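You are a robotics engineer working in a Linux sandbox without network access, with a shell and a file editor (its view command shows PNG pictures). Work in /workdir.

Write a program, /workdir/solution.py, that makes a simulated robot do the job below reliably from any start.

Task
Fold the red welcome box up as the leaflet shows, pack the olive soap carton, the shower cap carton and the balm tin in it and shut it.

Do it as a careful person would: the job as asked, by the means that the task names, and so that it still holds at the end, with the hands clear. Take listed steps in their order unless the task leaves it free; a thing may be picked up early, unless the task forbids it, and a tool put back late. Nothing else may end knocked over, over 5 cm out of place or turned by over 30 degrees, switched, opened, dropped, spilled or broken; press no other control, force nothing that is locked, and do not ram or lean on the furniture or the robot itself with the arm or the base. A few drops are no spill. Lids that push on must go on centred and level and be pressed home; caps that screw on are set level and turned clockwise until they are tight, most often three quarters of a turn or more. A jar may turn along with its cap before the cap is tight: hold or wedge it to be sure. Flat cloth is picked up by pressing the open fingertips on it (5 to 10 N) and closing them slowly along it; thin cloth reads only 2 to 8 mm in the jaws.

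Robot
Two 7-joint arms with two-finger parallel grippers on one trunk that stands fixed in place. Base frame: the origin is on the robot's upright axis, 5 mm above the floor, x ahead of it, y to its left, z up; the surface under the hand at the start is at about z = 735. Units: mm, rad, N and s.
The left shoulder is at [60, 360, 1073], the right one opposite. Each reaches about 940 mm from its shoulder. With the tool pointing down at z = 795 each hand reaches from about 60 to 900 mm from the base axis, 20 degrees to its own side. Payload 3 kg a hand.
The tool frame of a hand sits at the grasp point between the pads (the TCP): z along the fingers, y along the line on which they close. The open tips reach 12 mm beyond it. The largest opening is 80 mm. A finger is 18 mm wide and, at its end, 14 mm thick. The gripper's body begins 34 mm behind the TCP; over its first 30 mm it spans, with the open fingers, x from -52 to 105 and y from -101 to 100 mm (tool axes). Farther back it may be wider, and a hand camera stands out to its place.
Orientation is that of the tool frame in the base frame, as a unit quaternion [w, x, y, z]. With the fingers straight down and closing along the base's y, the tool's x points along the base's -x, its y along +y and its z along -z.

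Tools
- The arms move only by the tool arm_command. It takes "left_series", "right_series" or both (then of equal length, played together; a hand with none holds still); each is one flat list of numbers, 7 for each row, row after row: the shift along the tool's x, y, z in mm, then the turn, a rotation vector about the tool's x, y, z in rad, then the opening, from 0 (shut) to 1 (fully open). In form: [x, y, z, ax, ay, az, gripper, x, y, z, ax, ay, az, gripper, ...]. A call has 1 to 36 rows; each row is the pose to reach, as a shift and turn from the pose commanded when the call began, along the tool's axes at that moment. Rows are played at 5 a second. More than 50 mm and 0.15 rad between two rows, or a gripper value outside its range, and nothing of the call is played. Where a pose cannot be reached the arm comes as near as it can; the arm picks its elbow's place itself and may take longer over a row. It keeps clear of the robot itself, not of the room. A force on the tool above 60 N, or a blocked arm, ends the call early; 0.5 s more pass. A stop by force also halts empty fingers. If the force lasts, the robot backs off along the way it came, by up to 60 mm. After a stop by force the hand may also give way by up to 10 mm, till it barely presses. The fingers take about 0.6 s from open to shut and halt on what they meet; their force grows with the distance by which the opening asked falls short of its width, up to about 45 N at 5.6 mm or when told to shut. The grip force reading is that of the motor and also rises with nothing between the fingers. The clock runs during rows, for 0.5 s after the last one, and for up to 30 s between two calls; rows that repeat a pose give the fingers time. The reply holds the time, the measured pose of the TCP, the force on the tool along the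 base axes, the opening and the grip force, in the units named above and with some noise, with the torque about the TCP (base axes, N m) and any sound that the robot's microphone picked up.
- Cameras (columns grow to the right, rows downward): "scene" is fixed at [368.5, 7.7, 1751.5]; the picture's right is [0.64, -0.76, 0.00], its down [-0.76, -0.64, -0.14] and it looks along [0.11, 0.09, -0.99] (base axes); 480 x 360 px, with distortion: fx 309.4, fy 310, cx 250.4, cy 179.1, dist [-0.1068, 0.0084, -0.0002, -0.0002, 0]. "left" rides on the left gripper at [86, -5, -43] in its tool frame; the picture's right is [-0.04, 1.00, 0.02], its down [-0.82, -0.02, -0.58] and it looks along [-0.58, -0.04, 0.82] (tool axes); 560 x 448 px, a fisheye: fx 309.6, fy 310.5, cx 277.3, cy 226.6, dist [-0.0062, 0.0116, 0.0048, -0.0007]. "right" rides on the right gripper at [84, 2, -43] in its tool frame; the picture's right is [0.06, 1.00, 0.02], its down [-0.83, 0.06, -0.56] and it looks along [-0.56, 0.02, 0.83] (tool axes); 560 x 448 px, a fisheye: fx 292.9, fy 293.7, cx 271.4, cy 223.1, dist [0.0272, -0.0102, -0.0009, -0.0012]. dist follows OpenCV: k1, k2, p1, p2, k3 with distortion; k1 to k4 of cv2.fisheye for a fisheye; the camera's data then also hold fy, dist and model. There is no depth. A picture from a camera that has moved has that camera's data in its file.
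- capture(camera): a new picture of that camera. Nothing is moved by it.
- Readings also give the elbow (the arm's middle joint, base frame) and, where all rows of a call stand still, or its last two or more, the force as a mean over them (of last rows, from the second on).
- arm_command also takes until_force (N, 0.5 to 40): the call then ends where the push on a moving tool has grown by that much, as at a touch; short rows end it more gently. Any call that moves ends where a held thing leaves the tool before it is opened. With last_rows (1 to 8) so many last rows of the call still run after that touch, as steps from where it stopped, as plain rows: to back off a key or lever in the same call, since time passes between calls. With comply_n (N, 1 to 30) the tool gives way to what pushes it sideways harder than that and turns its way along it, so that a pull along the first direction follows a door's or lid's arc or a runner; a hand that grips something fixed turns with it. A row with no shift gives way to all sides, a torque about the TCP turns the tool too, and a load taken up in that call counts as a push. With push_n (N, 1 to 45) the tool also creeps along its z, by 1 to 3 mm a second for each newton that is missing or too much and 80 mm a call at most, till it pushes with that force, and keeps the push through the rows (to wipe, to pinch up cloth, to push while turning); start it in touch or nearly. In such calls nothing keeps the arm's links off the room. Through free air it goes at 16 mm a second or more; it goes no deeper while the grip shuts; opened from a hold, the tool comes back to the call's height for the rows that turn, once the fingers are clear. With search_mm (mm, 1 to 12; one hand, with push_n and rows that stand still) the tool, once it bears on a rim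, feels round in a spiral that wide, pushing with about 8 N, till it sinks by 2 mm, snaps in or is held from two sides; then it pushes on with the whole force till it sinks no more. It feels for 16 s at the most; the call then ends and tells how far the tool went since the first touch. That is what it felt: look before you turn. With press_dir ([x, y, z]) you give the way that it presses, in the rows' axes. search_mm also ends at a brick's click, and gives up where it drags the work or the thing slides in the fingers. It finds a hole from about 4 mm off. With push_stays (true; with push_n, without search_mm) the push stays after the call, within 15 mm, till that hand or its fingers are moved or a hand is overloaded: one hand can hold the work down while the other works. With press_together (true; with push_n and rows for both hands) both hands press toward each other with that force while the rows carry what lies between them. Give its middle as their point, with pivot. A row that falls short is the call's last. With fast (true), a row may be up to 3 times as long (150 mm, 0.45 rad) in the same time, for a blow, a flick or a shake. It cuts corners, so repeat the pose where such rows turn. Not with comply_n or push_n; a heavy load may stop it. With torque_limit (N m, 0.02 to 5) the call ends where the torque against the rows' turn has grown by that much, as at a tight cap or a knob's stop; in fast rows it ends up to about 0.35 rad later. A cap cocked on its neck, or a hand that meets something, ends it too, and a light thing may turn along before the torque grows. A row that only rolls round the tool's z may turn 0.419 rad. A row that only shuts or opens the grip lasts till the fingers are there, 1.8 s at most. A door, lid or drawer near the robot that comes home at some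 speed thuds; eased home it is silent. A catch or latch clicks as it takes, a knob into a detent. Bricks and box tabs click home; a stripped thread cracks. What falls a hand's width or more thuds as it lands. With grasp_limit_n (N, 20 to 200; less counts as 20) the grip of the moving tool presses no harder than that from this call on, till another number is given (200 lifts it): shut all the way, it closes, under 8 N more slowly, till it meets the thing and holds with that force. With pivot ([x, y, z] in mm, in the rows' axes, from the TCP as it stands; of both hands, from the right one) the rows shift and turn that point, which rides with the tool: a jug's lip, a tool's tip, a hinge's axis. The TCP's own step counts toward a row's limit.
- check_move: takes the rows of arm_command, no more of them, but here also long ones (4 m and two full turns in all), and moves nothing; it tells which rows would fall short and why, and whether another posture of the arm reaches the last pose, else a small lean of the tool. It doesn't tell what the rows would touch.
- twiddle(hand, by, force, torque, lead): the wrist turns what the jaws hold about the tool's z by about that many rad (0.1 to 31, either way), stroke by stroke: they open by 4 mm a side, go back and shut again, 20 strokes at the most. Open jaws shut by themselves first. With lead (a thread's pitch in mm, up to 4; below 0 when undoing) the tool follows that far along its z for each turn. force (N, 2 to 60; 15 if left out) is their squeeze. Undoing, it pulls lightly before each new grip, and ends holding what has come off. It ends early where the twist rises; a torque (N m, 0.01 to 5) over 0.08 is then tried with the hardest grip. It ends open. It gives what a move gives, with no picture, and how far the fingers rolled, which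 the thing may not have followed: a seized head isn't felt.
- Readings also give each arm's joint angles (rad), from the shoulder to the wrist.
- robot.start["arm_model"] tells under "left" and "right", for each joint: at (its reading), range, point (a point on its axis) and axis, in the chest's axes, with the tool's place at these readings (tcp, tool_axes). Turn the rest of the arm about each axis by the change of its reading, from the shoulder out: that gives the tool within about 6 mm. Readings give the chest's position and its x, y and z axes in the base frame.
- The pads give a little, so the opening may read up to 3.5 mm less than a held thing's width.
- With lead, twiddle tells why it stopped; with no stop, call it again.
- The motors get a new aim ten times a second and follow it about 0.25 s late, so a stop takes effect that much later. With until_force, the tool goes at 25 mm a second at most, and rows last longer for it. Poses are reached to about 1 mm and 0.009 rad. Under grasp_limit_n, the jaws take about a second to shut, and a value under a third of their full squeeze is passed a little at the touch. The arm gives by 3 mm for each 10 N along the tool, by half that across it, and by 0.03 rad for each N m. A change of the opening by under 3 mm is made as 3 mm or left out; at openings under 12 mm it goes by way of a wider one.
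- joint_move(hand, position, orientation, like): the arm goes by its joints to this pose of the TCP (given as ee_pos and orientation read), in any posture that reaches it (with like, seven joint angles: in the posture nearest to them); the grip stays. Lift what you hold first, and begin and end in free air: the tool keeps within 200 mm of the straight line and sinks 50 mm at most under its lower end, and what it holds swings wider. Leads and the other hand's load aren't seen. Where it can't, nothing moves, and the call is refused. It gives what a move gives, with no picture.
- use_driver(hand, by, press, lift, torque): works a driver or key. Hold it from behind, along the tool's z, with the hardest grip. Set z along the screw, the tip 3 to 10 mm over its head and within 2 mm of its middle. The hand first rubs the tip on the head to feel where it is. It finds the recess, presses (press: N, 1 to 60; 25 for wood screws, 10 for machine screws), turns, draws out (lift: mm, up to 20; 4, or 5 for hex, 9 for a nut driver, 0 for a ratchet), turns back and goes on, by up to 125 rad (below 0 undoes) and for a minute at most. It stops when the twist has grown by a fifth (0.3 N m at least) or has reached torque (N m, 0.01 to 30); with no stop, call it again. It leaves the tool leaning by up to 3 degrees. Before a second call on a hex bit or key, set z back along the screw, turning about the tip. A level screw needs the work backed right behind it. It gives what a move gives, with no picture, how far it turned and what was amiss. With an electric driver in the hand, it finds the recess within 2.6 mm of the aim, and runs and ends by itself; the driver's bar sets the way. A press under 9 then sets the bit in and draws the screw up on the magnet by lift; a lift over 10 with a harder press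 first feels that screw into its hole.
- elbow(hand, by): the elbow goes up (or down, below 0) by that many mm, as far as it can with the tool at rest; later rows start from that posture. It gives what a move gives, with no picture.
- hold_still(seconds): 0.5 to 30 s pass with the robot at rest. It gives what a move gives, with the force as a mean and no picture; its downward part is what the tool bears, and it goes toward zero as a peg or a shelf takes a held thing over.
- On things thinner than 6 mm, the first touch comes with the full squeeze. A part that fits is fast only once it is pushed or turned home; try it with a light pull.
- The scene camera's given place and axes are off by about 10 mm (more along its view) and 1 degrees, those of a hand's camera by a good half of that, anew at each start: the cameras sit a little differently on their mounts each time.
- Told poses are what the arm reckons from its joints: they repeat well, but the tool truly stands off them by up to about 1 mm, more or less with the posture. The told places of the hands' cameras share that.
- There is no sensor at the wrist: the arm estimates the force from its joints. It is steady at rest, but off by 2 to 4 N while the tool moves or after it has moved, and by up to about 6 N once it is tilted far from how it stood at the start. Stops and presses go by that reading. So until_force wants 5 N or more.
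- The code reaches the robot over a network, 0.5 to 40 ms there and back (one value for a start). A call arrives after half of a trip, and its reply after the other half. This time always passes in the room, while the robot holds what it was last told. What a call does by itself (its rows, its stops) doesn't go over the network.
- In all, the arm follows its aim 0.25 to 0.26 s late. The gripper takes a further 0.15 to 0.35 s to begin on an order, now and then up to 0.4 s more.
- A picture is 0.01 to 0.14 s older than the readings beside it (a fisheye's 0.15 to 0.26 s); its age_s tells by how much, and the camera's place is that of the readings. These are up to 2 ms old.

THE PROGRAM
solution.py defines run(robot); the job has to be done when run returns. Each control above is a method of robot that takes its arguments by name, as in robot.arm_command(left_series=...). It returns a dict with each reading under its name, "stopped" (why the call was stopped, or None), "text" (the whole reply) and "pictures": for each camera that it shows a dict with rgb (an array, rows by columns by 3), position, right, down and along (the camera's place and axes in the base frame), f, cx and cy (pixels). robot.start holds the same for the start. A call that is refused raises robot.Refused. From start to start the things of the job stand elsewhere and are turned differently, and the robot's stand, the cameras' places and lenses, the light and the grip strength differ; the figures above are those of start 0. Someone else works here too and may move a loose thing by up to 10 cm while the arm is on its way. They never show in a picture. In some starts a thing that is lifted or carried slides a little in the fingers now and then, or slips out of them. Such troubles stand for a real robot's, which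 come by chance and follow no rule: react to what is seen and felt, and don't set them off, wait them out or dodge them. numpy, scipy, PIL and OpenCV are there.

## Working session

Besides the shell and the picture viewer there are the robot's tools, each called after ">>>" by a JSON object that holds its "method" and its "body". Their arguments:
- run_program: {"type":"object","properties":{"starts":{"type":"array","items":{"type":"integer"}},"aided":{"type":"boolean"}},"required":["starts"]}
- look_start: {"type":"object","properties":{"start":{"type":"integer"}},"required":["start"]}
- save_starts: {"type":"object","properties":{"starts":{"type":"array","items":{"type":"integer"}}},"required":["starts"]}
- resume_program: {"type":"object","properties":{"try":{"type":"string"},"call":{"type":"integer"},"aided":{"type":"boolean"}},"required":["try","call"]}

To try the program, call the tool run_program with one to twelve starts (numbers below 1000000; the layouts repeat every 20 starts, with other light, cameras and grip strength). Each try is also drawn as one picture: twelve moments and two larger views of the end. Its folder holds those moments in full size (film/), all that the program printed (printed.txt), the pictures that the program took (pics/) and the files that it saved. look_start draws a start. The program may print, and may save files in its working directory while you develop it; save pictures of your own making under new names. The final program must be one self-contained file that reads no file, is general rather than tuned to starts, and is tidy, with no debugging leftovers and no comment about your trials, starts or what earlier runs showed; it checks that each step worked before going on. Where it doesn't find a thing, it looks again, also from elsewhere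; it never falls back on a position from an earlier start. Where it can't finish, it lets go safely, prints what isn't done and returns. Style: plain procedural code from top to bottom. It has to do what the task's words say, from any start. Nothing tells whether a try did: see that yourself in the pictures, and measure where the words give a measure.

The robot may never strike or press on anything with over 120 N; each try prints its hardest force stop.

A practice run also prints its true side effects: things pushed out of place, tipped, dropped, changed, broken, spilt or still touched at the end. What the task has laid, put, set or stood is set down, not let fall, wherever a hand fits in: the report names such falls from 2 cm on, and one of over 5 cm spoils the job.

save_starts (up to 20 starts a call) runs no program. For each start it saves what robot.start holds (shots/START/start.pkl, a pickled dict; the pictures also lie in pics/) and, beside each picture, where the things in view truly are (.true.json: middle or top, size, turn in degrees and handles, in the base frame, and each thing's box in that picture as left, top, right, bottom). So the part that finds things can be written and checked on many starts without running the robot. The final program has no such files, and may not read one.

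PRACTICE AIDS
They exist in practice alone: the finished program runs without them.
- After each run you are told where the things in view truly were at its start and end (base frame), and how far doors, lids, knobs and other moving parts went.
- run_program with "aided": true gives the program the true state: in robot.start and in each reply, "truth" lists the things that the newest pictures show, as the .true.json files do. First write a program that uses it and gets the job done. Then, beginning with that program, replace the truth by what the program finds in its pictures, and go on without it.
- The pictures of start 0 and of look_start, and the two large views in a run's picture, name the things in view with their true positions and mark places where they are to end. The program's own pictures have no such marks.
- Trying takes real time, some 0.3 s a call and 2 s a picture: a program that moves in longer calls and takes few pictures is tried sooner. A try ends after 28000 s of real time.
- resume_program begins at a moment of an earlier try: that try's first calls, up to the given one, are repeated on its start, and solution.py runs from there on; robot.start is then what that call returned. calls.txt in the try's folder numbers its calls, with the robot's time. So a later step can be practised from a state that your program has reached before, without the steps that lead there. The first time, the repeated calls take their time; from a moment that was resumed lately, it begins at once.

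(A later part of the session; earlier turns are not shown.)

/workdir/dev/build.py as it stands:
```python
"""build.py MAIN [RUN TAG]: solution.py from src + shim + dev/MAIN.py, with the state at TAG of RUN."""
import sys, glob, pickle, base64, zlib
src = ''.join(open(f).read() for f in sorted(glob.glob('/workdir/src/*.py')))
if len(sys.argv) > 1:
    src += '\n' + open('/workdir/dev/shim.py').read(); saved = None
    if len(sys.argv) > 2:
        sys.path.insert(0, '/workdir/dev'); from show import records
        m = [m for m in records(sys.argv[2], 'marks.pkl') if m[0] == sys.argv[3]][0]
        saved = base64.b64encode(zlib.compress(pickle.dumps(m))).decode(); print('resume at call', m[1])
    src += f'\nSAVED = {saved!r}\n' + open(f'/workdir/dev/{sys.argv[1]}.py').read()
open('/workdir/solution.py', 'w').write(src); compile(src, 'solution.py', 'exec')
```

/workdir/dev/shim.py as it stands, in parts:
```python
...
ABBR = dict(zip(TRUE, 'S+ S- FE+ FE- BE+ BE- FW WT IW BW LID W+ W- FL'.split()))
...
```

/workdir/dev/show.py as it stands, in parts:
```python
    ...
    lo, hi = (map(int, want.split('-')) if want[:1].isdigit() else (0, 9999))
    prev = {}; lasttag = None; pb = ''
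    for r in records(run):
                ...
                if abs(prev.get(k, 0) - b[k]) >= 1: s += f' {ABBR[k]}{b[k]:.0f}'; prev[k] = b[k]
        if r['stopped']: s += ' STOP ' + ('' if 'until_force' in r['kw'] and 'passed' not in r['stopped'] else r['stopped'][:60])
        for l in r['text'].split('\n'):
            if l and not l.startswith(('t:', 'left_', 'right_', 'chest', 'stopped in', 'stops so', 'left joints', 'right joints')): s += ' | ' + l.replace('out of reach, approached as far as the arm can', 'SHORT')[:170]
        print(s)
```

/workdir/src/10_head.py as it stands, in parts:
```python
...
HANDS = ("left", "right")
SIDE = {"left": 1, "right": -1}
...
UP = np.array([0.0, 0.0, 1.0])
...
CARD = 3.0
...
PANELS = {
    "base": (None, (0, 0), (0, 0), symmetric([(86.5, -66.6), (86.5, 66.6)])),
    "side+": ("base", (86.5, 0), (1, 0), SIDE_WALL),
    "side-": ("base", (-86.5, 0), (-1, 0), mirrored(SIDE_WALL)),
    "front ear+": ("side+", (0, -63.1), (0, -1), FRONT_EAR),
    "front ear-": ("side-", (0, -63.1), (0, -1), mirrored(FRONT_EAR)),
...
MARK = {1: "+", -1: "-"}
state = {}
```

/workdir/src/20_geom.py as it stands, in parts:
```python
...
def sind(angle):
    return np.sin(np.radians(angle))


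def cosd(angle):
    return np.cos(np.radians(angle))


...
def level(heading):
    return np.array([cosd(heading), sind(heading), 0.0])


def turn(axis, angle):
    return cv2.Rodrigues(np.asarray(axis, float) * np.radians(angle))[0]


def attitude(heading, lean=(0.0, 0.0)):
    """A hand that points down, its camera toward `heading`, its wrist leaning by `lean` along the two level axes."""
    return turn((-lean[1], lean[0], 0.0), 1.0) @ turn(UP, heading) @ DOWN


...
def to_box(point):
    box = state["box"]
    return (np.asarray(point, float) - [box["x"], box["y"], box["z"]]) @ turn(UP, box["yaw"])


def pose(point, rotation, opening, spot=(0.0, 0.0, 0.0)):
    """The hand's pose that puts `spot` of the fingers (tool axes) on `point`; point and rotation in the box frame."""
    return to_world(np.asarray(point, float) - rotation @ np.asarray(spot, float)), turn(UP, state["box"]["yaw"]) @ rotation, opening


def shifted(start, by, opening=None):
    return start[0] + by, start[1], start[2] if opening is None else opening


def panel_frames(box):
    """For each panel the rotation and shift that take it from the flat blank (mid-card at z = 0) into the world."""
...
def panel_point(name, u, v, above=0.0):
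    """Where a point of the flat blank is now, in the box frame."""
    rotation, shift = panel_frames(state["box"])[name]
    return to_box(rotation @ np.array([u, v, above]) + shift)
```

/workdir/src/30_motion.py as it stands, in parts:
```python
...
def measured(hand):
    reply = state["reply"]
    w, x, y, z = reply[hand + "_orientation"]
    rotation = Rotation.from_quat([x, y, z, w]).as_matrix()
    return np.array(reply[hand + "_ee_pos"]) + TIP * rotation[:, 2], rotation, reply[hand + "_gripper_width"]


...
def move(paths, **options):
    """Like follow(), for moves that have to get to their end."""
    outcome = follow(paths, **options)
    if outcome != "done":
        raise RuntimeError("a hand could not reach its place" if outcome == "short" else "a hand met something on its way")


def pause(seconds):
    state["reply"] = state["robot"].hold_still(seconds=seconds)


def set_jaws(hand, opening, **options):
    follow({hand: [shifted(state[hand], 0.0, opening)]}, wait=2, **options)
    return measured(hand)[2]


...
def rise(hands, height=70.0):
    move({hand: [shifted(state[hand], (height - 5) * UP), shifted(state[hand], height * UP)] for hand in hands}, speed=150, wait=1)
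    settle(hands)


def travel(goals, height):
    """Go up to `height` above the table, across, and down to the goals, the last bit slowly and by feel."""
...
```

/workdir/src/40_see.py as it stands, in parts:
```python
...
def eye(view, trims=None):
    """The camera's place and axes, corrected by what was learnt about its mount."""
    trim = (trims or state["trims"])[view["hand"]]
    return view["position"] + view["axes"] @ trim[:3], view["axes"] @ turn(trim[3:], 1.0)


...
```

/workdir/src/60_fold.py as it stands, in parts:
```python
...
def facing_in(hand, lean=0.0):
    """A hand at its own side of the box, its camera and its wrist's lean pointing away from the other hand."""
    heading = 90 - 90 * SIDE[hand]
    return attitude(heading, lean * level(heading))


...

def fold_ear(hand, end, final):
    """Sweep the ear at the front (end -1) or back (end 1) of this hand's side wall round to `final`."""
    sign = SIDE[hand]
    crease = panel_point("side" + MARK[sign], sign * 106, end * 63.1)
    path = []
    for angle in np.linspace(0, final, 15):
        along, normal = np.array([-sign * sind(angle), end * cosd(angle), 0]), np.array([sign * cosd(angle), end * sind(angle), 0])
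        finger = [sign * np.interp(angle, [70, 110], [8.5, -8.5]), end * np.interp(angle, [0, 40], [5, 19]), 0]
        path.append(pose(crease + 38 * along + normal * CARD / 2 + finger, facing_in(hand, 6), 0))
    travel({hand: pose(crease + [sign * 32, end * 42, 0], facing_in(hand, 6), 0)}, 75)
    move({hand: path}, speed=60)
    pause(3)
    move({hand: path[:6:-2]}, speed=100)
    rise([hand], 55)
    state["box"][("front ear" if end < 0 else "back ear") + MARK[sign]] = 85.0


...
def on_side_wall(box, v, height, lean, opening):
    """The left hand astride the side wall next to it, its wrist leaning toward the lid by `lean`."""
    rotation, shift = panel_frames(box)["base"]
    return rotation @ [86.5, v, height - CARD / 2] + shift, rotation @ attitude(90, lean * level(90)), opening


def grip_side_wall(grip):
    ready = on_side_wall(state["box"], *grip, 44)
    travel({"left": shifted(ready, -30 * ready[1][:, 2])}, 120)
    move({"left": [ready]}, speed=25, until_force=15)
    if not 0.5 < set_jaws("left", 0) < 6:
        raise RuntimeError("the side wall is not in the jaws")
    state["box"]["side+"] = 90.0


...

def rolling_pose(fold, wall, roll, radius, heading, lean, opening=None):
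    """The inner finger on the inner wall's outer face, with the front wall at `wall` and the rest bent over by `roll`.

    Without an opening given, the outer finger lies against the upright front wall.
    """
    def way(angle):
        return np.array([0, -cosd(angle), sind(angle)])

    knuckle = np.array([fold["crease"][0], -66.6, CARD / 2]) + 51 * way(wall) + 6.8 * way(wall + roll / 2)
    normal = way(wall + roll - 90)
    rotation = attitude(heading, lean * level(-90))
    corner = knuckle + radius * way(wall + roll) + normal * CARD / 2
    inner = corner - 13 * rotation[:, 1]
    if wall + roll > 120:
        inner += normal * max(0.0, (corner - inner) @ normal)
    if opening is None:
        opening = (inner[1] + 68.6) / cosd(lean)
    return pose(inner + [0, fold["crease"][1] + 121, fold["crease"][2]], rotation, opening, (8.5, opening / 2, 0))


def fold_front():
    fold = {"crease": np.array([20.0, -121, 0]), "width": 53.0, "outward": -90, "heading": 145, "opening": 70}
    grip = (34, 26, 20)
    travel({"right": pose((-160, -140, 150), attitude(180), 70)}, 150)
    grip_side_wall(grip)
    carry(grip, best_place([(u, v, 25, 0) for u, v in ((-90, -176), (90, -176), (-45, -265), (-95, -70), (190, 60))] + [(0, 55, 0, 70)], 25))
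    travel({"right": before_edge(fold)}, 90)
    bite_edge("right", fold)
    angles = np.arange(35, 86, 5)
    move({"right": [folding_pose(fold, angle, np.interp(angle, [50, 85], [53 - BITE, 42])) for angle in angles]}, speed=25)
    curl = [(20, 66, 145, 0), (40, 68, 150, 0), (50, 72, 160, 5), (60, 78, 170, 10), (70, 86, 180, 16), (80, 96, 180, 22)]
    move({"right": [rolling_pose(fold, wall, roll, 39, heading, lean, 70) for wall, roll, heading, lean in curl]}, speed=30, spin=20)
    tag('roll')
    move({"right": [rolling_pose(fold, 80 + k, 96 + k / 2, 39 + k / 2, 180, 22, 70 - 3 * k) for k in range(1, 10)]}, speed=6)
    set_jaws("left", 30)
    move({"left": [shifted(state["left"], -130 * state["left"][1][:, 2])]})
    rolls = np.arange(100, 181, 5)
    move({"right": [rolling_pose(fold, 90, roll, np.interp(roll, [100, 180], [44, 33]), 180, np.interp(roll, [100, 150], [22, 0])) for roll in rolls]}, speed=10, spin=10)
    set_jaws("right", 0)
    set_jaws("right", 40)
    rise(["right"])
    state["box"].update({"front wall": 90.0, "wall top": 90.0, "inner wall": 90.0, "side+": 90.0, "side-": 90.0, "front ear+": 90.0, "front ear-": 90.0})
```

```bash
cd /workdir && cat > dev/geo.py <<'EOF'
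import mujoco
def bx(x, y, h): return [(a, b, -c) for a in x for b in y for c in h]
def cyl(r, hs): return [(r * np.cos(t), r * np.sin(t), -h) for t in np.arange(12) * np.pi / 6 for h in hs]
PARTS = {'body': bx((-20, 20), (-102, 102), (46,)) + bx((-22, 22), (-102, 102), (115,)) + bx((-31, 31), (-35, 35), (100, 138)) + bx((-18, 18), (-90, 90), (138,)),
         'block': bx((-52, -30), (-18, 18), (62, 100)), 'cam': bx((75, 112), (-20, 20), (45, 85)), 'rod': bx((30,), (-8, 8), (98, 112)) + bx((90,), (-8, 8), (70, 85)),
         'l7': cyl(44, (112, 165)), 'l6': cyl(47, (165, 275)),
         'f+': bx((-9, 9), (0, 14), (0,)) + bx((-10, 10), (0, 26), (46,)), 'f-': bx((-9, 9), (0, -14), (0,)) + bx((-10, 10), (0, -26), (46,))}
SH = {f'{h[0].upper()}.{k}': v for h in HANDS for k, v in PARTS.items()}
SH.update({ABBR.get(k, k): [(u, v, z) for u, v in p[3] for z in (-1.5, 1.5)] for k, p in PANELS.items()})
SH['table'] = bx((-900, 900), (-900, 900), (0, 100))
NAMES = list(SH)
xml = '<mujoco><asset>' + ''.join(f'<mesh name="m{i}" vertex="{" ".join(str(x / 1000) for p in v for x in p)}"/>' for i, v in enumerate(SH.values())) + '</asset><worldbody>' + ''.join(f'<body mocap="true"><geom type="mesh" mesh="m{i}"/></body>' for i in range(len(SH))) + '</worldbody></mujoco>'
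GM = mujoco.MjModel.from_xml_string(xml); GD = mujoco.MjData(GM)
def put(n, R, p):
    i = NAMES.index(n); GD.mocap_pos[i] = np.array(p) / 1000; GD.mocap_quat[i] = np.roll(Rotation.from_matrix(R).as_quat(), 1); PLACED[n] = np.array(SH[n]) @ R.T + p
PLACED = {}
def stage(hands, box):
    for h, (p, R, w) in hands.items():
        for k in PARTS: put(f'{h[0].upper()}.{k}', R, p + R[:, 1] * w / 2 * {'f+': 1, 'f-': -1}.get(k, 0))
    for k, (R, p) in panel_frames(box).items(): put(ABBR.get(k, k), R, p)
    put('table', np.eye(3), [500, 0, box['z']]); mujoco.mj_kinematics(GM, GD)
def near(hands, box, lim=8):
    stage(hands, box); out = []; hh = (99, '')
    for i, a in enumerate(NAMES):
        for j, b in enumerate(NAMES):
            if '.' not in a or j <= i or a[:2] == b[:2]: continue
            d = 1000 * mujoco.mj_geomDistance(GM, GD, i, j, 0.04, None)
            if '.' in b: hh = min(hh, (d, f'{a}~{b}:{d:.0f}'))
            elif d < (1 if a[2] == 'f' else lim): out.append(f'{a}~{b}:{d:.0f}')
    return out + [hh[1]] * (hh[0] < 30)
def picture(hands, box, view, s=1.3, size=(420, 560), centre=(0, 30, 70)):
    from scipy.spatial import ConvexHull
    stage(hands, box); az, el = view
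    f = -np.array([cosd(az) * cosd(el), sind(az) * cosd(el), sind(el)]); r = np.array([-sind(az), cosd(az), 0]); A = np.stack([r, np.cross(f, r), f], 1)
    im = np.full(size + (3,), 255, np.uint8); zb = np.full(size, 1e9); yy, xx = np.mgrid[:size[0], :size[1]]; ids = np.zeros(size, np.int32)
    for k, (n, P) in enumerate(PLACED.items()):
        if n == 'table': continue
        Q = (to_box(P) - centre) @ A * s + [size[1] / 2, size[0] / 2, 0]; H = ConvexHull(Q)
        col = np.array((200, 170, 120) if n[:2] == 'L.' else (120, 200, 130) if n[:2] == 'R.' else (90, 90, 250))
        for t, e in zip(H.simplices, H.equations):
            if e[2] > -1e-3: continue
            m = np.zeros(size, np.uint8); cv2.fillConvexPoly(m, np.round(Q[t, :2]).astype(np.int32), 1)
            z = np.clip(-(e[0] * xx + e[1] * yy + e[3]) / e[2], Q[t, 2].min(), Q[t, 2].max()); m = (m > 0) & (z < zb)
            zb[m] = z[m]; ids[m] = k + 1; im[m] = col * (0.75 - 0.25 * (e[:3] @ [0.4, 0.7, 0.6]))
    im[(ids != np.roll(ids, 1, 0)) | (ids != np.roll(ids, 1, 1))] = 0
    return im
EOF
python3 - <<'EOF'
s=open('/workdir/dev/show.py').read()
s=s.replace("    prev = {};","    exec(open('/workdir/dev/geo.py').read()); pics = []\n    prev = {};")
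s=s.replace("        if r['stopped']: s +=","""            s += ' [' + ' '.join(near({h: measured(h) for h in HANDS}, b)) + ']'
            if len(sys.argv) > 3 and str(r['n']) in sys.argv[3].split(','): pics += [picture({h: measured(h) for h in HANDS}, b, v) for v in eval(sys.argv[4])]
        if r['stopped']: s +=""").replace("        print(s)","        print(s.replace(' []', '').replace('-0,', '0,').replace('-0)', '0)'))")
s+="""    if pics:
        c = 3 if len(pics) != 4 else 2; pics += [pics[0] * 0] * (-len(pics) % min(c, len(pics)))
        cv2.imwrite('/workdir/tmp/a.png', np.vstack([np.hstack(pics[i:i + c]) for i in range(0, len(pics), c)]))
"""
open('/workdir/dev/show.py','w').write(s)
s=open('/workdir/src/60_fold.py').read()
a=s.index('def fold_ear('); b=s.index('def rolling_pose')
s=s[:a]+'''def on_side_wall(hand, box, grip, opening):
    """A hand astride its own side wall.  `grip` is (v, the lean toward its own end of the box, the wall's angle)."""
    sign, (v, lean, angle) = SIDE[hand], grip
    rotation, shift = panel_frames(box)["base"]
    splay = turn((0, sign, 0), 90 - angle)
    return (rotation @ ([sign * 86.5, sign * v, 0] + splay @ (25 * UP)) + shift,
            rotation @ splay @ attitude(sign * 90, lean * level(sign * 90)), opening)


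def grip_side_wall(hand, grip):
    ready = on_side_wall(hand, state["box"], grip, 44)
    travel({hand: shifted(ready, -30 * ready[1][:, 2])}, 100)
    move({hand: [ready]}, speed=25, until_force=15)
    if not 0.2 < set_jaws(hand, 0) < 6:
        raise RuntimeError("the side wall is not in the jaws")
    state["box"]["side" + MARK[SIDE[hand]]] = grip[2]


def let_go(hand, opening=36, back=70):
    set_jaws(hand, opening)
    move({hand: [shifted(state[hand], -back * state[hand][1][:, 2])]}, speed=120)


def carry(hand, grip, goal):
    """Slide, turn or tip the box to the goal by the side wall that the hand holds."""
    box = state["box"]
    places = [dict(box, **{key: box[key] + part * (goal[key] - box[key]) for key in ("x", "y", "yaw", "tipped")}) for part in np.linspace(0, 1, 13)[1:]]
    move({hand: [on_side_wall(hand, place, grip, 0) for place in places]}, speed=60, spin=20)
    state["box"] = places[-1]


def fold_ear(hand, end, final):
    """Sweep the ear at the front (end -1) or back (end 1) of this hand's side wall round to `final`.

    The fingers lean away from the ear, so that only their tips push it, low down, where it doesn't tilt the wall.
    """
    sign = SIDE[hand]
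    crease = panel_point("side" + MARK[sign], sign * 104, end * 63.1)
    path = []
    for angle in np.append(-35, np.linspace(0, final, 15)):
        along, normal = np.array([-sign * sind(angle), end * cosd(angle), 0]), np.array([sign * cosd(angle), end * sind(angle), 0])
        rotation = attitude(90 - 90 * sign, (sign * np.interp(angle, [0, 90, 130, 160], [7, 18, 18, 6]), end * np.interp(angle, [0, 60, 100, 140], [5, 15, 15, 8])))
        spot = (np.interp(angle, [70, 110], [-8.5, 8.5]), sign * end * np.interp(angle, [0, 40], [3, 13]), 0)
        lift = np.interp(angle, [10, 90], [0, 12])
        path.append(pose(crease + 40 * along + normal * CARD / 2 + lift * UP, rotation, 0, spot))
    travel({hand: path[0]}, 75)
    move({hand: path}, speed=60)
    pause(3)
    move({hand: path[:7:-2]}, speed=100)
    rise([hand], 55)
    state["box"][("front ear" if end < 0 else "back ear") + MARK[sign]] = 85.0


def fold_ears(hand, holder):
    grip = (0, 20, 76)
    travel({hand: pose((SIDE[hand] * 170, -50, 100), facing_in(hand, 6), 0)}, 80)
    grip_side_wall(holder, grip)
    for end in (-1, 1):
        fold_ear(hand, end, 160)
    travel({hand: pose((SIDE[hand] * 170, 0, 100), facing_in(hand, 6), 0)}, 80)
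    let_go(holder)
    state["box"]["side" + MARK[SIDE[holder]]] = 79.0


'''+s[b:]
s=s.replace("grip = (34, 26, 20)","grip = (34, 20, 90)").replace("grip_side_wall(grip)",'grip_side_wall("left", grip)').replace("carry(grip, best",'carry("left", grip, best')
s=s.replace('''    set_jaws("left", 30)
    move({"left": [shifted(state["left"], -130 * state["left"][1][:, 2])]})
''','''    let_go("left", 30, 130)
''')
open('/workdir/src/60_fold.py','w').write(s)
EOF
python3 dev/show.py 024 103-105;python3 dev/build.py m2 022 ears
```

```text
== ears
103 t168 L(121.5,-105.1,21.7)F(0,1,2)w0.0 r(-53.1,184.1,4.1)F(-3,0,25)w70.0 box(1,2,0,0) S+80 FE+-1 BE--1 LID-2 [R.cam~table:0 R.f+~LID:0 R.f+~table:0 R.f-~table:0]
104 t170 L(64.0,-101.5,25.1)F(4,-10,4) r(-53.2,185.2,4.3)F(-3,2,24) box(-1,2,-1,3) S+101 FE+46 FW-10 WT3 IW2 BW2 LID-1 [L.f-~FE+:0 R.f+~table:1]
105 t172 L(73.6,-58.1,32.9)F(17,-29,12) r(-57.2,194.1,4.5)F(-13,18,23)w68.7 box(5,29,6,7) FE+64 FW-22 WT6 IW5 LID2
resume at call 95
```

>>> {"method": "resume_program", "body": {"try": "022_start18", "call": 95, "aided": true}}

```text
start 18: the program crashed; ended at 315 s after 91 calls; force stops 0; side effects: welcome box front is still touched; welcome box inner is still touched; picture: runs/025_start18/film.png
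truly, at the start (base frame, mm): red welcome box middle [567.0, 247.0, 741.0], turned 164.0 degrees; olive soap carton middle [529.0, -200.0, 753.0], turned 131.0 degrees; red welcome box inside top [567.0, 245.0, 742.0], turned 164.0 degrees; shower cap carton middle [634.0, -197.0, 752.0], turned -31.0 degrees; balm tin middle [459.0, -164.0, 751.0], turned 43.0 degrees; red welcome box front wall middle [593.0, 336.0, 741.0], turned to -0.0 degrees (shut 90.0, open 0.0); red welcome box wall top middle [601.0, 363.0, 741.0], turned to -0.0 degrees (shut 90.0, open 0.0); red welcome box right side middle [460.0, 278.0, 741.0], turned to -0.0 degrees (shut 90.0, open 0.0); red welcome box right front ear middle [485.0, 367.0, 741.0], turned to -0.0 degrees (shut 90.0, open 0.0); red welcome box inner wall middle [609.0, 391.0, 741.0], turned to -0.0 degrees (shut 90.0, open 0.0); toiletries tray middle [549.0, -189.0, 745.0], turned 72.0 degrees; red welcome box back wall middle [542.0, 158.0, 741.0], turned to -0.0 degrees (shut 90.0, open 0.0); fire extinguisher middle [804.0, -422.0, 908.0], turned -177.0 degrees; red welcome box right back ear middle [434.0, 190.0, 741.0], turned to 0.0 degrees (shut 90.0, open 0.0); red welcome box left side middle [675.0, 216.0, 741.0], turned to -0.0 degrees (shut 90.0, open 0.0); red welcome box left front ear middle [701.0, 305.0, 741.0], turned to -0.0 degrees (shut 90.0, open 0.0)
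truly, at the end (base frame, mm): red welcome box middle [558.0, 123.0, 741.0], turned 25.0 degrees; olive soap carton middle [529.0, -200.0, 753.0], turned 131.0 degrees; red welcome box inside top [557.0, 125.0, 743.0], turned 25.0 degrees; shower cap carton middle [634.0, -197.0, 752.0], turned -31.0 degrees; balm tin middle [459.0, -164.0, 751.0], turned 43.0 degrees; red welcome box right front ear middle [637.0, 90.0, 768.0], turned to 89.5 degrees (shut 90.0, open 0.0); red welcome box wall top middle [585.0, 65.0, 793.0], turned to 94.0 degrees (shut 90.0, open 0.0); red welcome box inner wall middle [579.0, 78.0, 770.0], turned to 60.7 degrees (shut 90.0, open 0.0); red welcome box front wall middle [586.0, 62.0, 768.0], turned to 88.6 degrees (shut 90.0, open 0.0); red welcome box right side middle [637.0, 160.0, 767.0], turned to 89.6 degrees (shut 90.0, open 0.0); red welcome box left front ear middle [532.0, 42.0, 768.0], turned to 89.5 degrees (shut 90.0, open 0.0); red welcome box right back ear middle [584.0, 206.0, 766.0], turned to 87.3 degrees (shut 90.0, open 0.0); red welcome box left side middle [479.0, 87.0, 767.0], turned to 89.6 degrees (shut 90.0, open 0.0); red welcome box left back ear middle [478.0, 158.0, 766.0], turned to 86.5 degrees (shut 90.0, open 0.0); red welcome box back wall middle [519.0, 207.0, 741.0], turned to 0.5 degrees (shut 90.0, open 0.0); red welcome box right lid wing middle [573.0, 331.0, 741.0], turned to 0.6 degrees (shut 90.0, open 0.0)
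truly, parts that move: red welcome box front wall turns from 90 (shut) to 0 (open) degrees: -0 at the start, -0 to 90.8 on the way, 88.6 at the end; red welcome box wall top turns from 90 (shut) to 0 (open) degrees: -0 at the start, -0 to 98.6 on the way, 94 at the end; red welcome box right side turns from 90 (shut) to 0 (open) degrees: -0 at the start, -0 to 90.6 on the way, 89.6 at the end; red welcome box right front ear turns from 90 (shut) to 0 (open) degrees: -0 at the start, -1.2 to 151.9 on the way, 89.5 at the end; red welcome box inner wall turns from 90 (shut) to 0 (open) degrees: -0 at the start, -0 to 60.7 on the way, 60.7 at the end; red welcome box back wall turns from 90 (shut) to 0 (open) degrees: -0 at the start, -0.4 to 0.5 on the way, 0.5 at the end; red welcome box right back ear turns from 90 (shut) to 0 (open) degrees: 0 at the start, -1.2 to 153.4 on the way, 87.3 at the end; red welcome box left side turns from 90 (shut) to 0 (open) degrees: -0 at the start, -0 to 90.5 on the way, 89.6 at the end
0.851258581235698
cmp ears x=541+1.8 y=69-1.0 z=739-0.7 yaw=56+0.1 S+=76+1.2 S-=68+6.4 FE+=87-2.0 FE-=85-0.3 BE+=88-2.6 BE-=87-1.9
Traceback (most recent call last):
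  File "solution.py", line 843, in run
    fold_front(); DEV['chunk'] = 36
    ~~~~~~~~~~^^
  File "solution.py", line 749, in fold_front
    move({"right": [rolling_pose(fold, 90, roll, np.interp(roll, [100, 180], [44, 33]), 180, np.interp(roll, [100, 150], [22, 0])) for roll in rolls]}, speed=10, spin=10)
    ~~~~^^^^^^^^^^^^^^^^^^^^^^^^^^^^^^^^^^^^^^^^^^^^^^^^^^^^^^^^^^^^^^^^^^^^^^^^^^^^^^^^^^^^^^^^^^^^^^^^^^^^^^^^^^^^^^^^^^^^^^^^^^^^^^^^^^^^^^^^^^^^^^^^^^^^^^^^^^^^^^^^^^
  File "solution.py", line 216, in move
    raise RuntimeError("a hand could not reach its place" if outcome == "short" else "a hand met something on its way")
RuntimeError: a hand met something on its way
```

```bash
cd /workdir; python3 dev/show.py 025
```

```text
== ears
96 t158 L(169.2,-49.8,99.6)F(0,0,1)w0.0 box(0,1,0,0) S+80 S-80 FE+-1 FE--1 BE+-1 BE--1
97 t160 R(-120.7,2.1,128.3)F(-1,0,0)w43.9
98 t162 R(-99.8,-10.8,72.0)F(1,-1,0)
99 t163 R(-99.7,-11.4,53.0)F(-2,1,0)
100 t165 R(-92.3,-0.1,25.1)F(0,0,1) [R.cam~FE-:-15 R.rod~FE-:0]
101 t167 R(-92.5,-0.2,25.1)F(1,-1,1)w2.7 box(-1,1,0,0) S-76 [R.cam~FE-:-15 R.f+~S-:-1 R.f-~S-:0]
102 t168 L(121.9,-98.5,37.6)F(1,2,1) [L.f+~table:0 R.cam~FE-:-14 R.f+~S-:-0 R.f+~table:0 R.f-~S-:0 R.f-~table:0]
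103 t170 L(121.5,-98.2,17.4)F(-1,0,1) [R.cam~FE-:-14 R.f+~S-:-1 R.f-~S-:0 R.f-~table:0]
104 t172 L(64.2,-98.7,20.7)F(2,0,-1) box(-1,1,0,1) S+87 S-78 FE+53 [L.cam~table:0 L.f-~FE+:-0 R.body~S-:7 R.cam~FE-:-16 R.rod~S-:0 R.f+~S-:-0 R.f-~S-:-1]
105 t175 L(59.2,-43.2,29.9)F(-1,0,3) box(-1,1,0,0) S+74 S-76 FE+144 [L.f+~FE+:0 L.f-~FE+:-1 R.cam~FE-:-15 R.cam~table:0 R.f+~S-:-1 R.f-~S-:0 L.block~R.body:25]
106 t176 L(66.2,-39.6,29.8)F(0,0,0) box(-1,2,0,0) S+68 FE+152 [L.body~FE+:0 L.f-~S+:0 L.f-~FE+:-1 R.cam~FE-:-15 R.cam~table:0 R.rod~S-:0 R.f+~S-:-1 R.f-~S-:0 L.block~R.body:26]
107 t179 [L.f-~FE+:-0 L.f-~table:0 R.cam~FE-:-15 R.f+~S-:-1 R.f+~table:0 R.f-~S-:0 L.block~R.body:25]
108 t182 L(48.1,-77.0,26.6)F(1,2,0) box(-1,1,0,0) FE+92 [L.body~table:0 L.f+~FW:0 L.f-~FE+:1 R.cam~FE-:-15 R.f+~S-:-1 R.f+~table:0 R.f-~S-:0]
109 t183 L(48.3,-77.0,82.8)F(0,2,0) FE+87 [R.cam~FE-:-15 R.f+~S-:-1 R.f+~table:0 R.f-~S-:0]
110 t185 L(122.1,97.9,36.7)F(0,0,2) [L.f+~BE+:0 R.cam~FE-:-14 R.rod~S-:0 R.f+~S-:-1 R.f+~table:0 R.f-~S-:0]
111 t186 L(121.5,97.2,16.8)F(0,0,0) [L.f-~BE+:0 R.cam~FE-:-14 R.rod~FE-:0 R.f+~S-:-1 R.f-~S-:0]
112 t188 L(63.9,98.3,20.7)F(2,-1,2) box(-2,1,0,1) S+90 S-78 BE+56 [L.f+~BE+:-1 R.body~S-:7 R.cam~FE-:-16 R.f+~S-:-0 R.f+~table:0 R.f-~S-:-1]
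113 t191 L(58.6,42.1,30.4)F(1,1,2) box(-1,1,0,0) S+75 S-76 BE+145 [L.f+~BE+:-1 R.cam~FE-:-14 R.f+~S-:-1 R.f-~S-:0 R.f-~table:0]
114 t191 L(65.7,38.8,29.7)F(-1,-1,1) S+70 BE+153 [L.f+~BE+:-1 L.f-~BE+:0 R.cam~FE-:-15 R.rod~S-:0 R.f+~S-:-1 R.f-~S-:0]
115 t195 [L.f+~BE+:-1 R.cam~FE-:-15 R.f+~S-:-1 R.f-~S-:0]
116 t196 L(47.8,75.6,27.6)F(1,0,-1) BE+97 [L.body~BE+:0 L.f+~BE+:0 R.body~S-:0 R.cam~FE-:-15 R.f+~S-:-1 R.f-~S-:0]
117 t198 L(48.3,75.8,82.0)F(1,-1,0) BE+88 [R.cam~FE-:-14 R.f+~S-:-1 R.f-~S-:0]
118 t199 L(170.6,0.3,100.1)F(1,2,0) [R.cam~FE-:-15 R.f+~S-:-1 R.f-~S-:0]
119 t201 R(-92.4,-0.6,25.0)F(-1,-1,0)w35.7 [R.cam~FE-:-15 R.f+~S-:0 R.f+~table:0 R.f-~base:0]
120 t202 R(-108.9,-23.8,89.4)F(1,0,-1)
121 t204 R(-141.4,-38.4,99.6)F(0,2,1)w0.0
122 t206 R(-169.9,-50.2,99.9)F(-1,1,0)
123 t208 L(132.2,5.4,100.4)F(0,2,2)w44.2
124 t210 L(98.9,9.9,73.0)F(0,1,0)
125 t212 L(99.3,10.2,53.0)F(1,-1,0)
126 t213 L(92.5,-0.6,26.2)F(0,-1,0) [L.cam~BE+:0 L.f-~base:0 L.f-~table:0]
127 t215 L(92.6,0.1,27.0)F(1,0,4)w2.7 S+76 [L.body~S+:0 L.cam~BE+:0 L.f+~S+:1 L.f-~S+:-1]
128 t216 R(-122.9,-98.5,37.4)F(0,1,0) [L.f+~S+:0 L.f-~S+:-1]
129 t218 R(-122.6,-98.2,17.4)F(1,1,-1) [L.f+~S+:0 L.f-~S+:-1]
130 t220 R(-65.3,-99.2,20.4)F(-2,-1,0) box(0,1,0,1) S+77 S-86 FE-52 [L.cam~BE+:0 L.f-~S+:-2 R.body~table:0 R.f+~FE-:-1]
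131 t222 R(-59.3,-43.7,31.0)F(1,1,0) box(-1,2,0,0) S+76 S-73 FE-139 [L.body~BE+:0 L.f+~S+:0 L.f-~S+:-1 R.f+~FE-:-1]
132 t223 l(92.1,0.1,26.9)F(1,3,8) R(-66.3,-39.6,29.6)F(2,0,2) box(-2,2,0,0) S-69 FE-150 [L.body~S+:0 L.cam~LID:0 L.f+~S+:0 L.f-~S+:-1 R.body~FE-:0 R.f+~base:0 R.f+~FE-:-0]
133 t227 box(-1,2,0,0) S-68 [L.f+~S+:0 L.f-~S+:-1 R.f+~FE-:-0 R.f-~S-:0]
134 t228 l(92.6,-0.0,26.9)F(1,1,7) R(-48.3,-76.6,27.6)F(1,-1,0) box(-1,1,0,0) FE-91 [L.f+~S+:0 L.f-~S+:-1 R.f+~FE-:0]
135 t230 R(-48.1,-76.8,82.2)F(0,1,0) FE-85 [L.cam~W+:0 L.f+~S+:0 L.f-~S+:-1]
136 t232 R(-122.0,98.0,37.1)F(0,0,0) [L.f+~S+:0 L.f-~S+:-1]
137 t233 R(-122.4,97.9,16.9)F(1,0,2) [L.cam~W+:0 L.rod~BE+:0 L.f+~S+:0 L.f-~S+:-1]
138 t235 R(-64.6,97.9,20.1)F(-2,0,1) box(0,1,0,0) S+78 S-88 BE-60 [L.rod~BE+:0 L.f+~S+:1 L.f-~S+:-2 R.f-~BE-:-0]
139 t237 R(-59.6,42.7,30.0)F(1,2,2) box(-1,1,0,0) S+76 S-75 BE-146 [L.cam~S+:0 L.cam~LID:0 L.f+~S+:0 L.f-~S+:-1 R.f-~BE-:0 L.body~R.block:25]
140 t238 R(-65.8,39.1,30.1)F(0,0,0) S-69 BE-153 [L.f+~S+:1 L.f-~S+:-1 R.f+~S-:0 R.f-~BE-:0 L.body~R.block:0]
141 t242 S-68 [L.cam~table:0 L.f+~S+:0 L.f-~S+:-1 R.f-~BE-:0 L.body~R.block:24]
142 t243 R(-48.4,76.0,27.4)F(0,0,0) BE-98 [L.f+~S+:0 L.f-~S+:-1 R.cam~table:0 R.f-~table:0]
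143 t244 R(-48.6,75.8,82.5)F(1,0,0) BE-87 [L.cam~W+:0 L.f+~S+:0 L.f-~S+:-1]
144 t246 R(-169.9,0.5,100.9)F(1,1,0) [L.f+~S+:0 L.f-~S+:-1]
145 t248 L(92.3,-0.3,25.9)F(1,-2,1)w35.7 [L.body~BE+:0 L.cam~table:0]
146 t249 L(108.5,23.8,89.6)F(-1,-1,1)
147 t252 L(149.5,20.2,170.0)F(0,0,1)w79.5 R(-149.9,19.6,169.8)F(-1,-1,1)w79.8
148 t254
== front
151 t256 R(-160.5,-138.6,150.4)F(-1,0,0)w69.8 box(0,2,0,0)
152 t258 R(-161.2,-139.4,150.1)F(-1,1,0)
153 t260 L(121.4,31.6,138.5)F(-1,-1,2)w43.5
154 t262 L(86.8,43.7,100.2)F(0,0,1)
155 t262 L(86.3,43.6,75.1)F(0,0,1)
156 t264 L(85.9,44.0,53.9)F(0,-1,0) [L.f+~S+:0]
157 t265 L(86.0,33.8,27.0)F(0,-1,-1) [L.body~BE+:4 L.cam~table:0]
158 t267 L(86.0,33.8,27.3)F(1,-1,0)w2.7 box(-1,2,0,0) S+90 [L.f+~S+:-0 L.f-~S+:-0]
159 t269 L(119.4,16.0,27.1)F(-1,0,3) box(27,9,-16,0) [L.cam~BW:0 L.f+~S+:0 L.f-~S+:-1]
160 t271 L(144.8,-1.7,27.0)F(0,-1,5) box(54,16,-31,0) [L.f+~S+:0 L.f-~S+:-0 L.f-~BE+:0]
161 t272 R(-45.4,-234.5,116.9)F(-2,-1,-1) box(-1,2,0,0) [L.f+~S+:0 L.f-~S+:-1]
162 t274 R(-0.6,-228.2,27.3)F(0,0,0) [L.f+~S+:0 L.f-~S+:-1]
163 t275 R(-0.7,-228.3,27.6)F(0,0,0) [L.f+~S+:0 L.f-~S+:-1 R.f+~table:0]
164 t276 R(-0.8,-228.0,7.0)F(-1,-1,2) [L.f+~S+:0 L.f-~S+:-1]
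165 t279 R(-0.6,-227.3,1.2)F(0,1,2) [L.f+~S+:0 L.f-~S+:-0 L.f-~BE+:0 R.f+~table:0 R.f-~table:0] STOP 
166 t281 R(-0.8,-214.7,1.3)F(-1,-4,0) box(-1,3,0,0) [L.f+~S+:0 L.f-~S+:-1 R.f+~IW:-2 R.f+~table:1 R.f-~table:1]
167 t282 R(-1.5,-212.1,11.4)F(-1,-5,-1) box(0,4,0,0) FW4 WT2 IW2 [L.f+~S+:0 L.f-~S+:-1 R.f+~IW:-3]
168 t284 l(87.1,37.0,26.9)F(1,6,1) R(-0.8,-208.8,23.2)F(-1,-7,-1)w69.3 box(0,5,0,0) FW7 WT6 IW5 [L.f+~S+:0 L.f-~S+:-1 R.f+~IW:-3]
169 t285 l(87.1,37.0,26.9)F(1,7,0) R(-0.7,-208.3,25.0)F(0,-7,-1) [L.f+~S+:0 L.f-~S+:-0 R.f+~IW:-3 R.f-~table:0]
170 t287 l(87.6,37.4,27.5)F(3,7,0) R(-0.5,-189.7,44.3)F(-3,-9,3) box(0,6,0,0) FW0 WT37 IW18 [L.f+~S+:-0 L.f-~S+:-0 R.f+~IW:-3]
171 t288 R(0.1,-167.9,46.3)F(1,-4,4)w69.6 box(-1,4,0,0) WT67 IW16 [L.f+~S+:-0 L.f-~S+:-0 R.body~IW:0 R.f+~IW:-3]
172 t290 R(1.3,-154.7,69.9)F(-1,-1,-2) box(-1,2,0,0) FW23 WT59 IW12 [L.cam~LID:0 L.f+~S+:0 L.f-~S+:-1 R.body~IW:0 R.f+~IW:-2]
173 t292 R(12.5,-125.4,78.1)F(-1,-2,2) box(-1,3,0,0) FW49 [L.f+~S+:-0 L.f-~S+:-0 L.f-~BE+:0 R.f+~IW:-1]
174 t294 R(25.0,-98.7,67.2)F(-1,-1,2) box(-1,2,0,0) FW64 WT65 IW13 [L.cam~table:0 L.f+~S+:0 L.f-~base:0 L.f-~S+:-1 R.f+~IW:-1]
175 t295 R(29.5,-74.2,52.0)F(-1,0,6) S-72 FE+89 FE-113 FW82 WT67 [L.body~S+:0 L.f+~S+:0 L.f-~S+:-1 R.f+~IW:0 L.block~R.body:23]
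== roll
176 t297 R(29.4,-68.2,50.3)F(1,-1,5)w64.3 S-76 FE-121 FW85 WT70 [L.f+~S+:0 L.f+~table:0 L.f-~S+:-1 R.f+~IW:0 R.f-~IW:0 L.block~R.body:21]
177 t299 R(29.0,-62.2,49.1)F(1,-3,5)w58.3 box(-2,2,0,0) S-79 FE-126 FW88 WT73 [L.f+~S+:0 L.f+~table:0 L.f-~S+:-1 R.f+~IW:-0 R.f-~table:0 L.block~R.body:19]
178 t301 R(29.5,-56.4,48.4)F(0,-1,4)w52.5 box(-1,2,0,0) S-83 FE+90 FE-130 FW90 WT74 IW12 [L.cam~LID:0 L.f+~S+:0 L.f-~S+:-1 L.f-~table:0 R.cam~IW:0 R.f+~IW:-0 R.f-~FW:0 L.block~R.body:18]
179 t302 R(29.9,-51.3,48.2)F(0,-5,4)w46.4 box(-1,3,0,0) S-86 FE+92 FE-129 WT77 [L.f+~S+:0 L.f-~S+:-1 L.f-~BE+:0 R.body~FE+:0 R.f+~FW:0 R.f+~IW:0 L.block~R.body:0]
180 t304 R(29.5,-49.4,47.3)F(-1,-4,5)w43.2 box(-1,4,0,0) S-87 FE+96 FE-128 WT78 [L.cam~table:0 L.f+~S+:0 L.f-~S+:-1 R.f+~IW:-0 R.f-~IW:0 L.l7~R.body:0]
181 t305 L(86.2,34.1,27.2)F(1,-1,0)w29.7 box(-1,5,0,0) S+88 FE+95 FE-112 WT79 [L.cam~W+:0 R.f+~IW:0 L.body~R.body:8]
182 t307 L(86.3,78.6,149.1)F(-1,0,0) box(-2,5,0,0) FE-97 WT81 [R.f+~WT:0 R.f+~IW:0]
183 t308 R(29.4,-46.0,41.8)F(0,1,3)w40.4 box(-1,5,0,0) S+89 S-89 FE-94 WT91 IW14 [R.f+~IW:0 R.f-~FW:0]
184 t311 R(29.5,-48.4,38.2)F(0,0,6)w33.8 box(-1,2,0,0) S+91 S-90 FE+93 WT98 IW19 [R.f+~IW:0 R.f-~base:0 R.f-~FW:-0]
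185 t312 R(29.8,-50.6,35.3)F(-2,-1,10)w26.6 box(-1,3,0,0) FE-93 IW36 [R.f+~base:0 R.f+~IW:1 R.f-~base:0 R.f-~FW:-1 L.f-~R.body:25]
186 t315 R(30.5,-53.5,30.8)F(-1,1,0)w21.0 box(-1,4,0,1) S+90 FE+90 FE-90 FW89 WT94 IW61 [R.body~IW:0 R.f+~IW:1 R.f-~FW:-1 R.f-~WT:0 R.f-~table:0 L.f-~R.body:24] STOP stopped in row 6 (right hand): the held thing left the tool;
```

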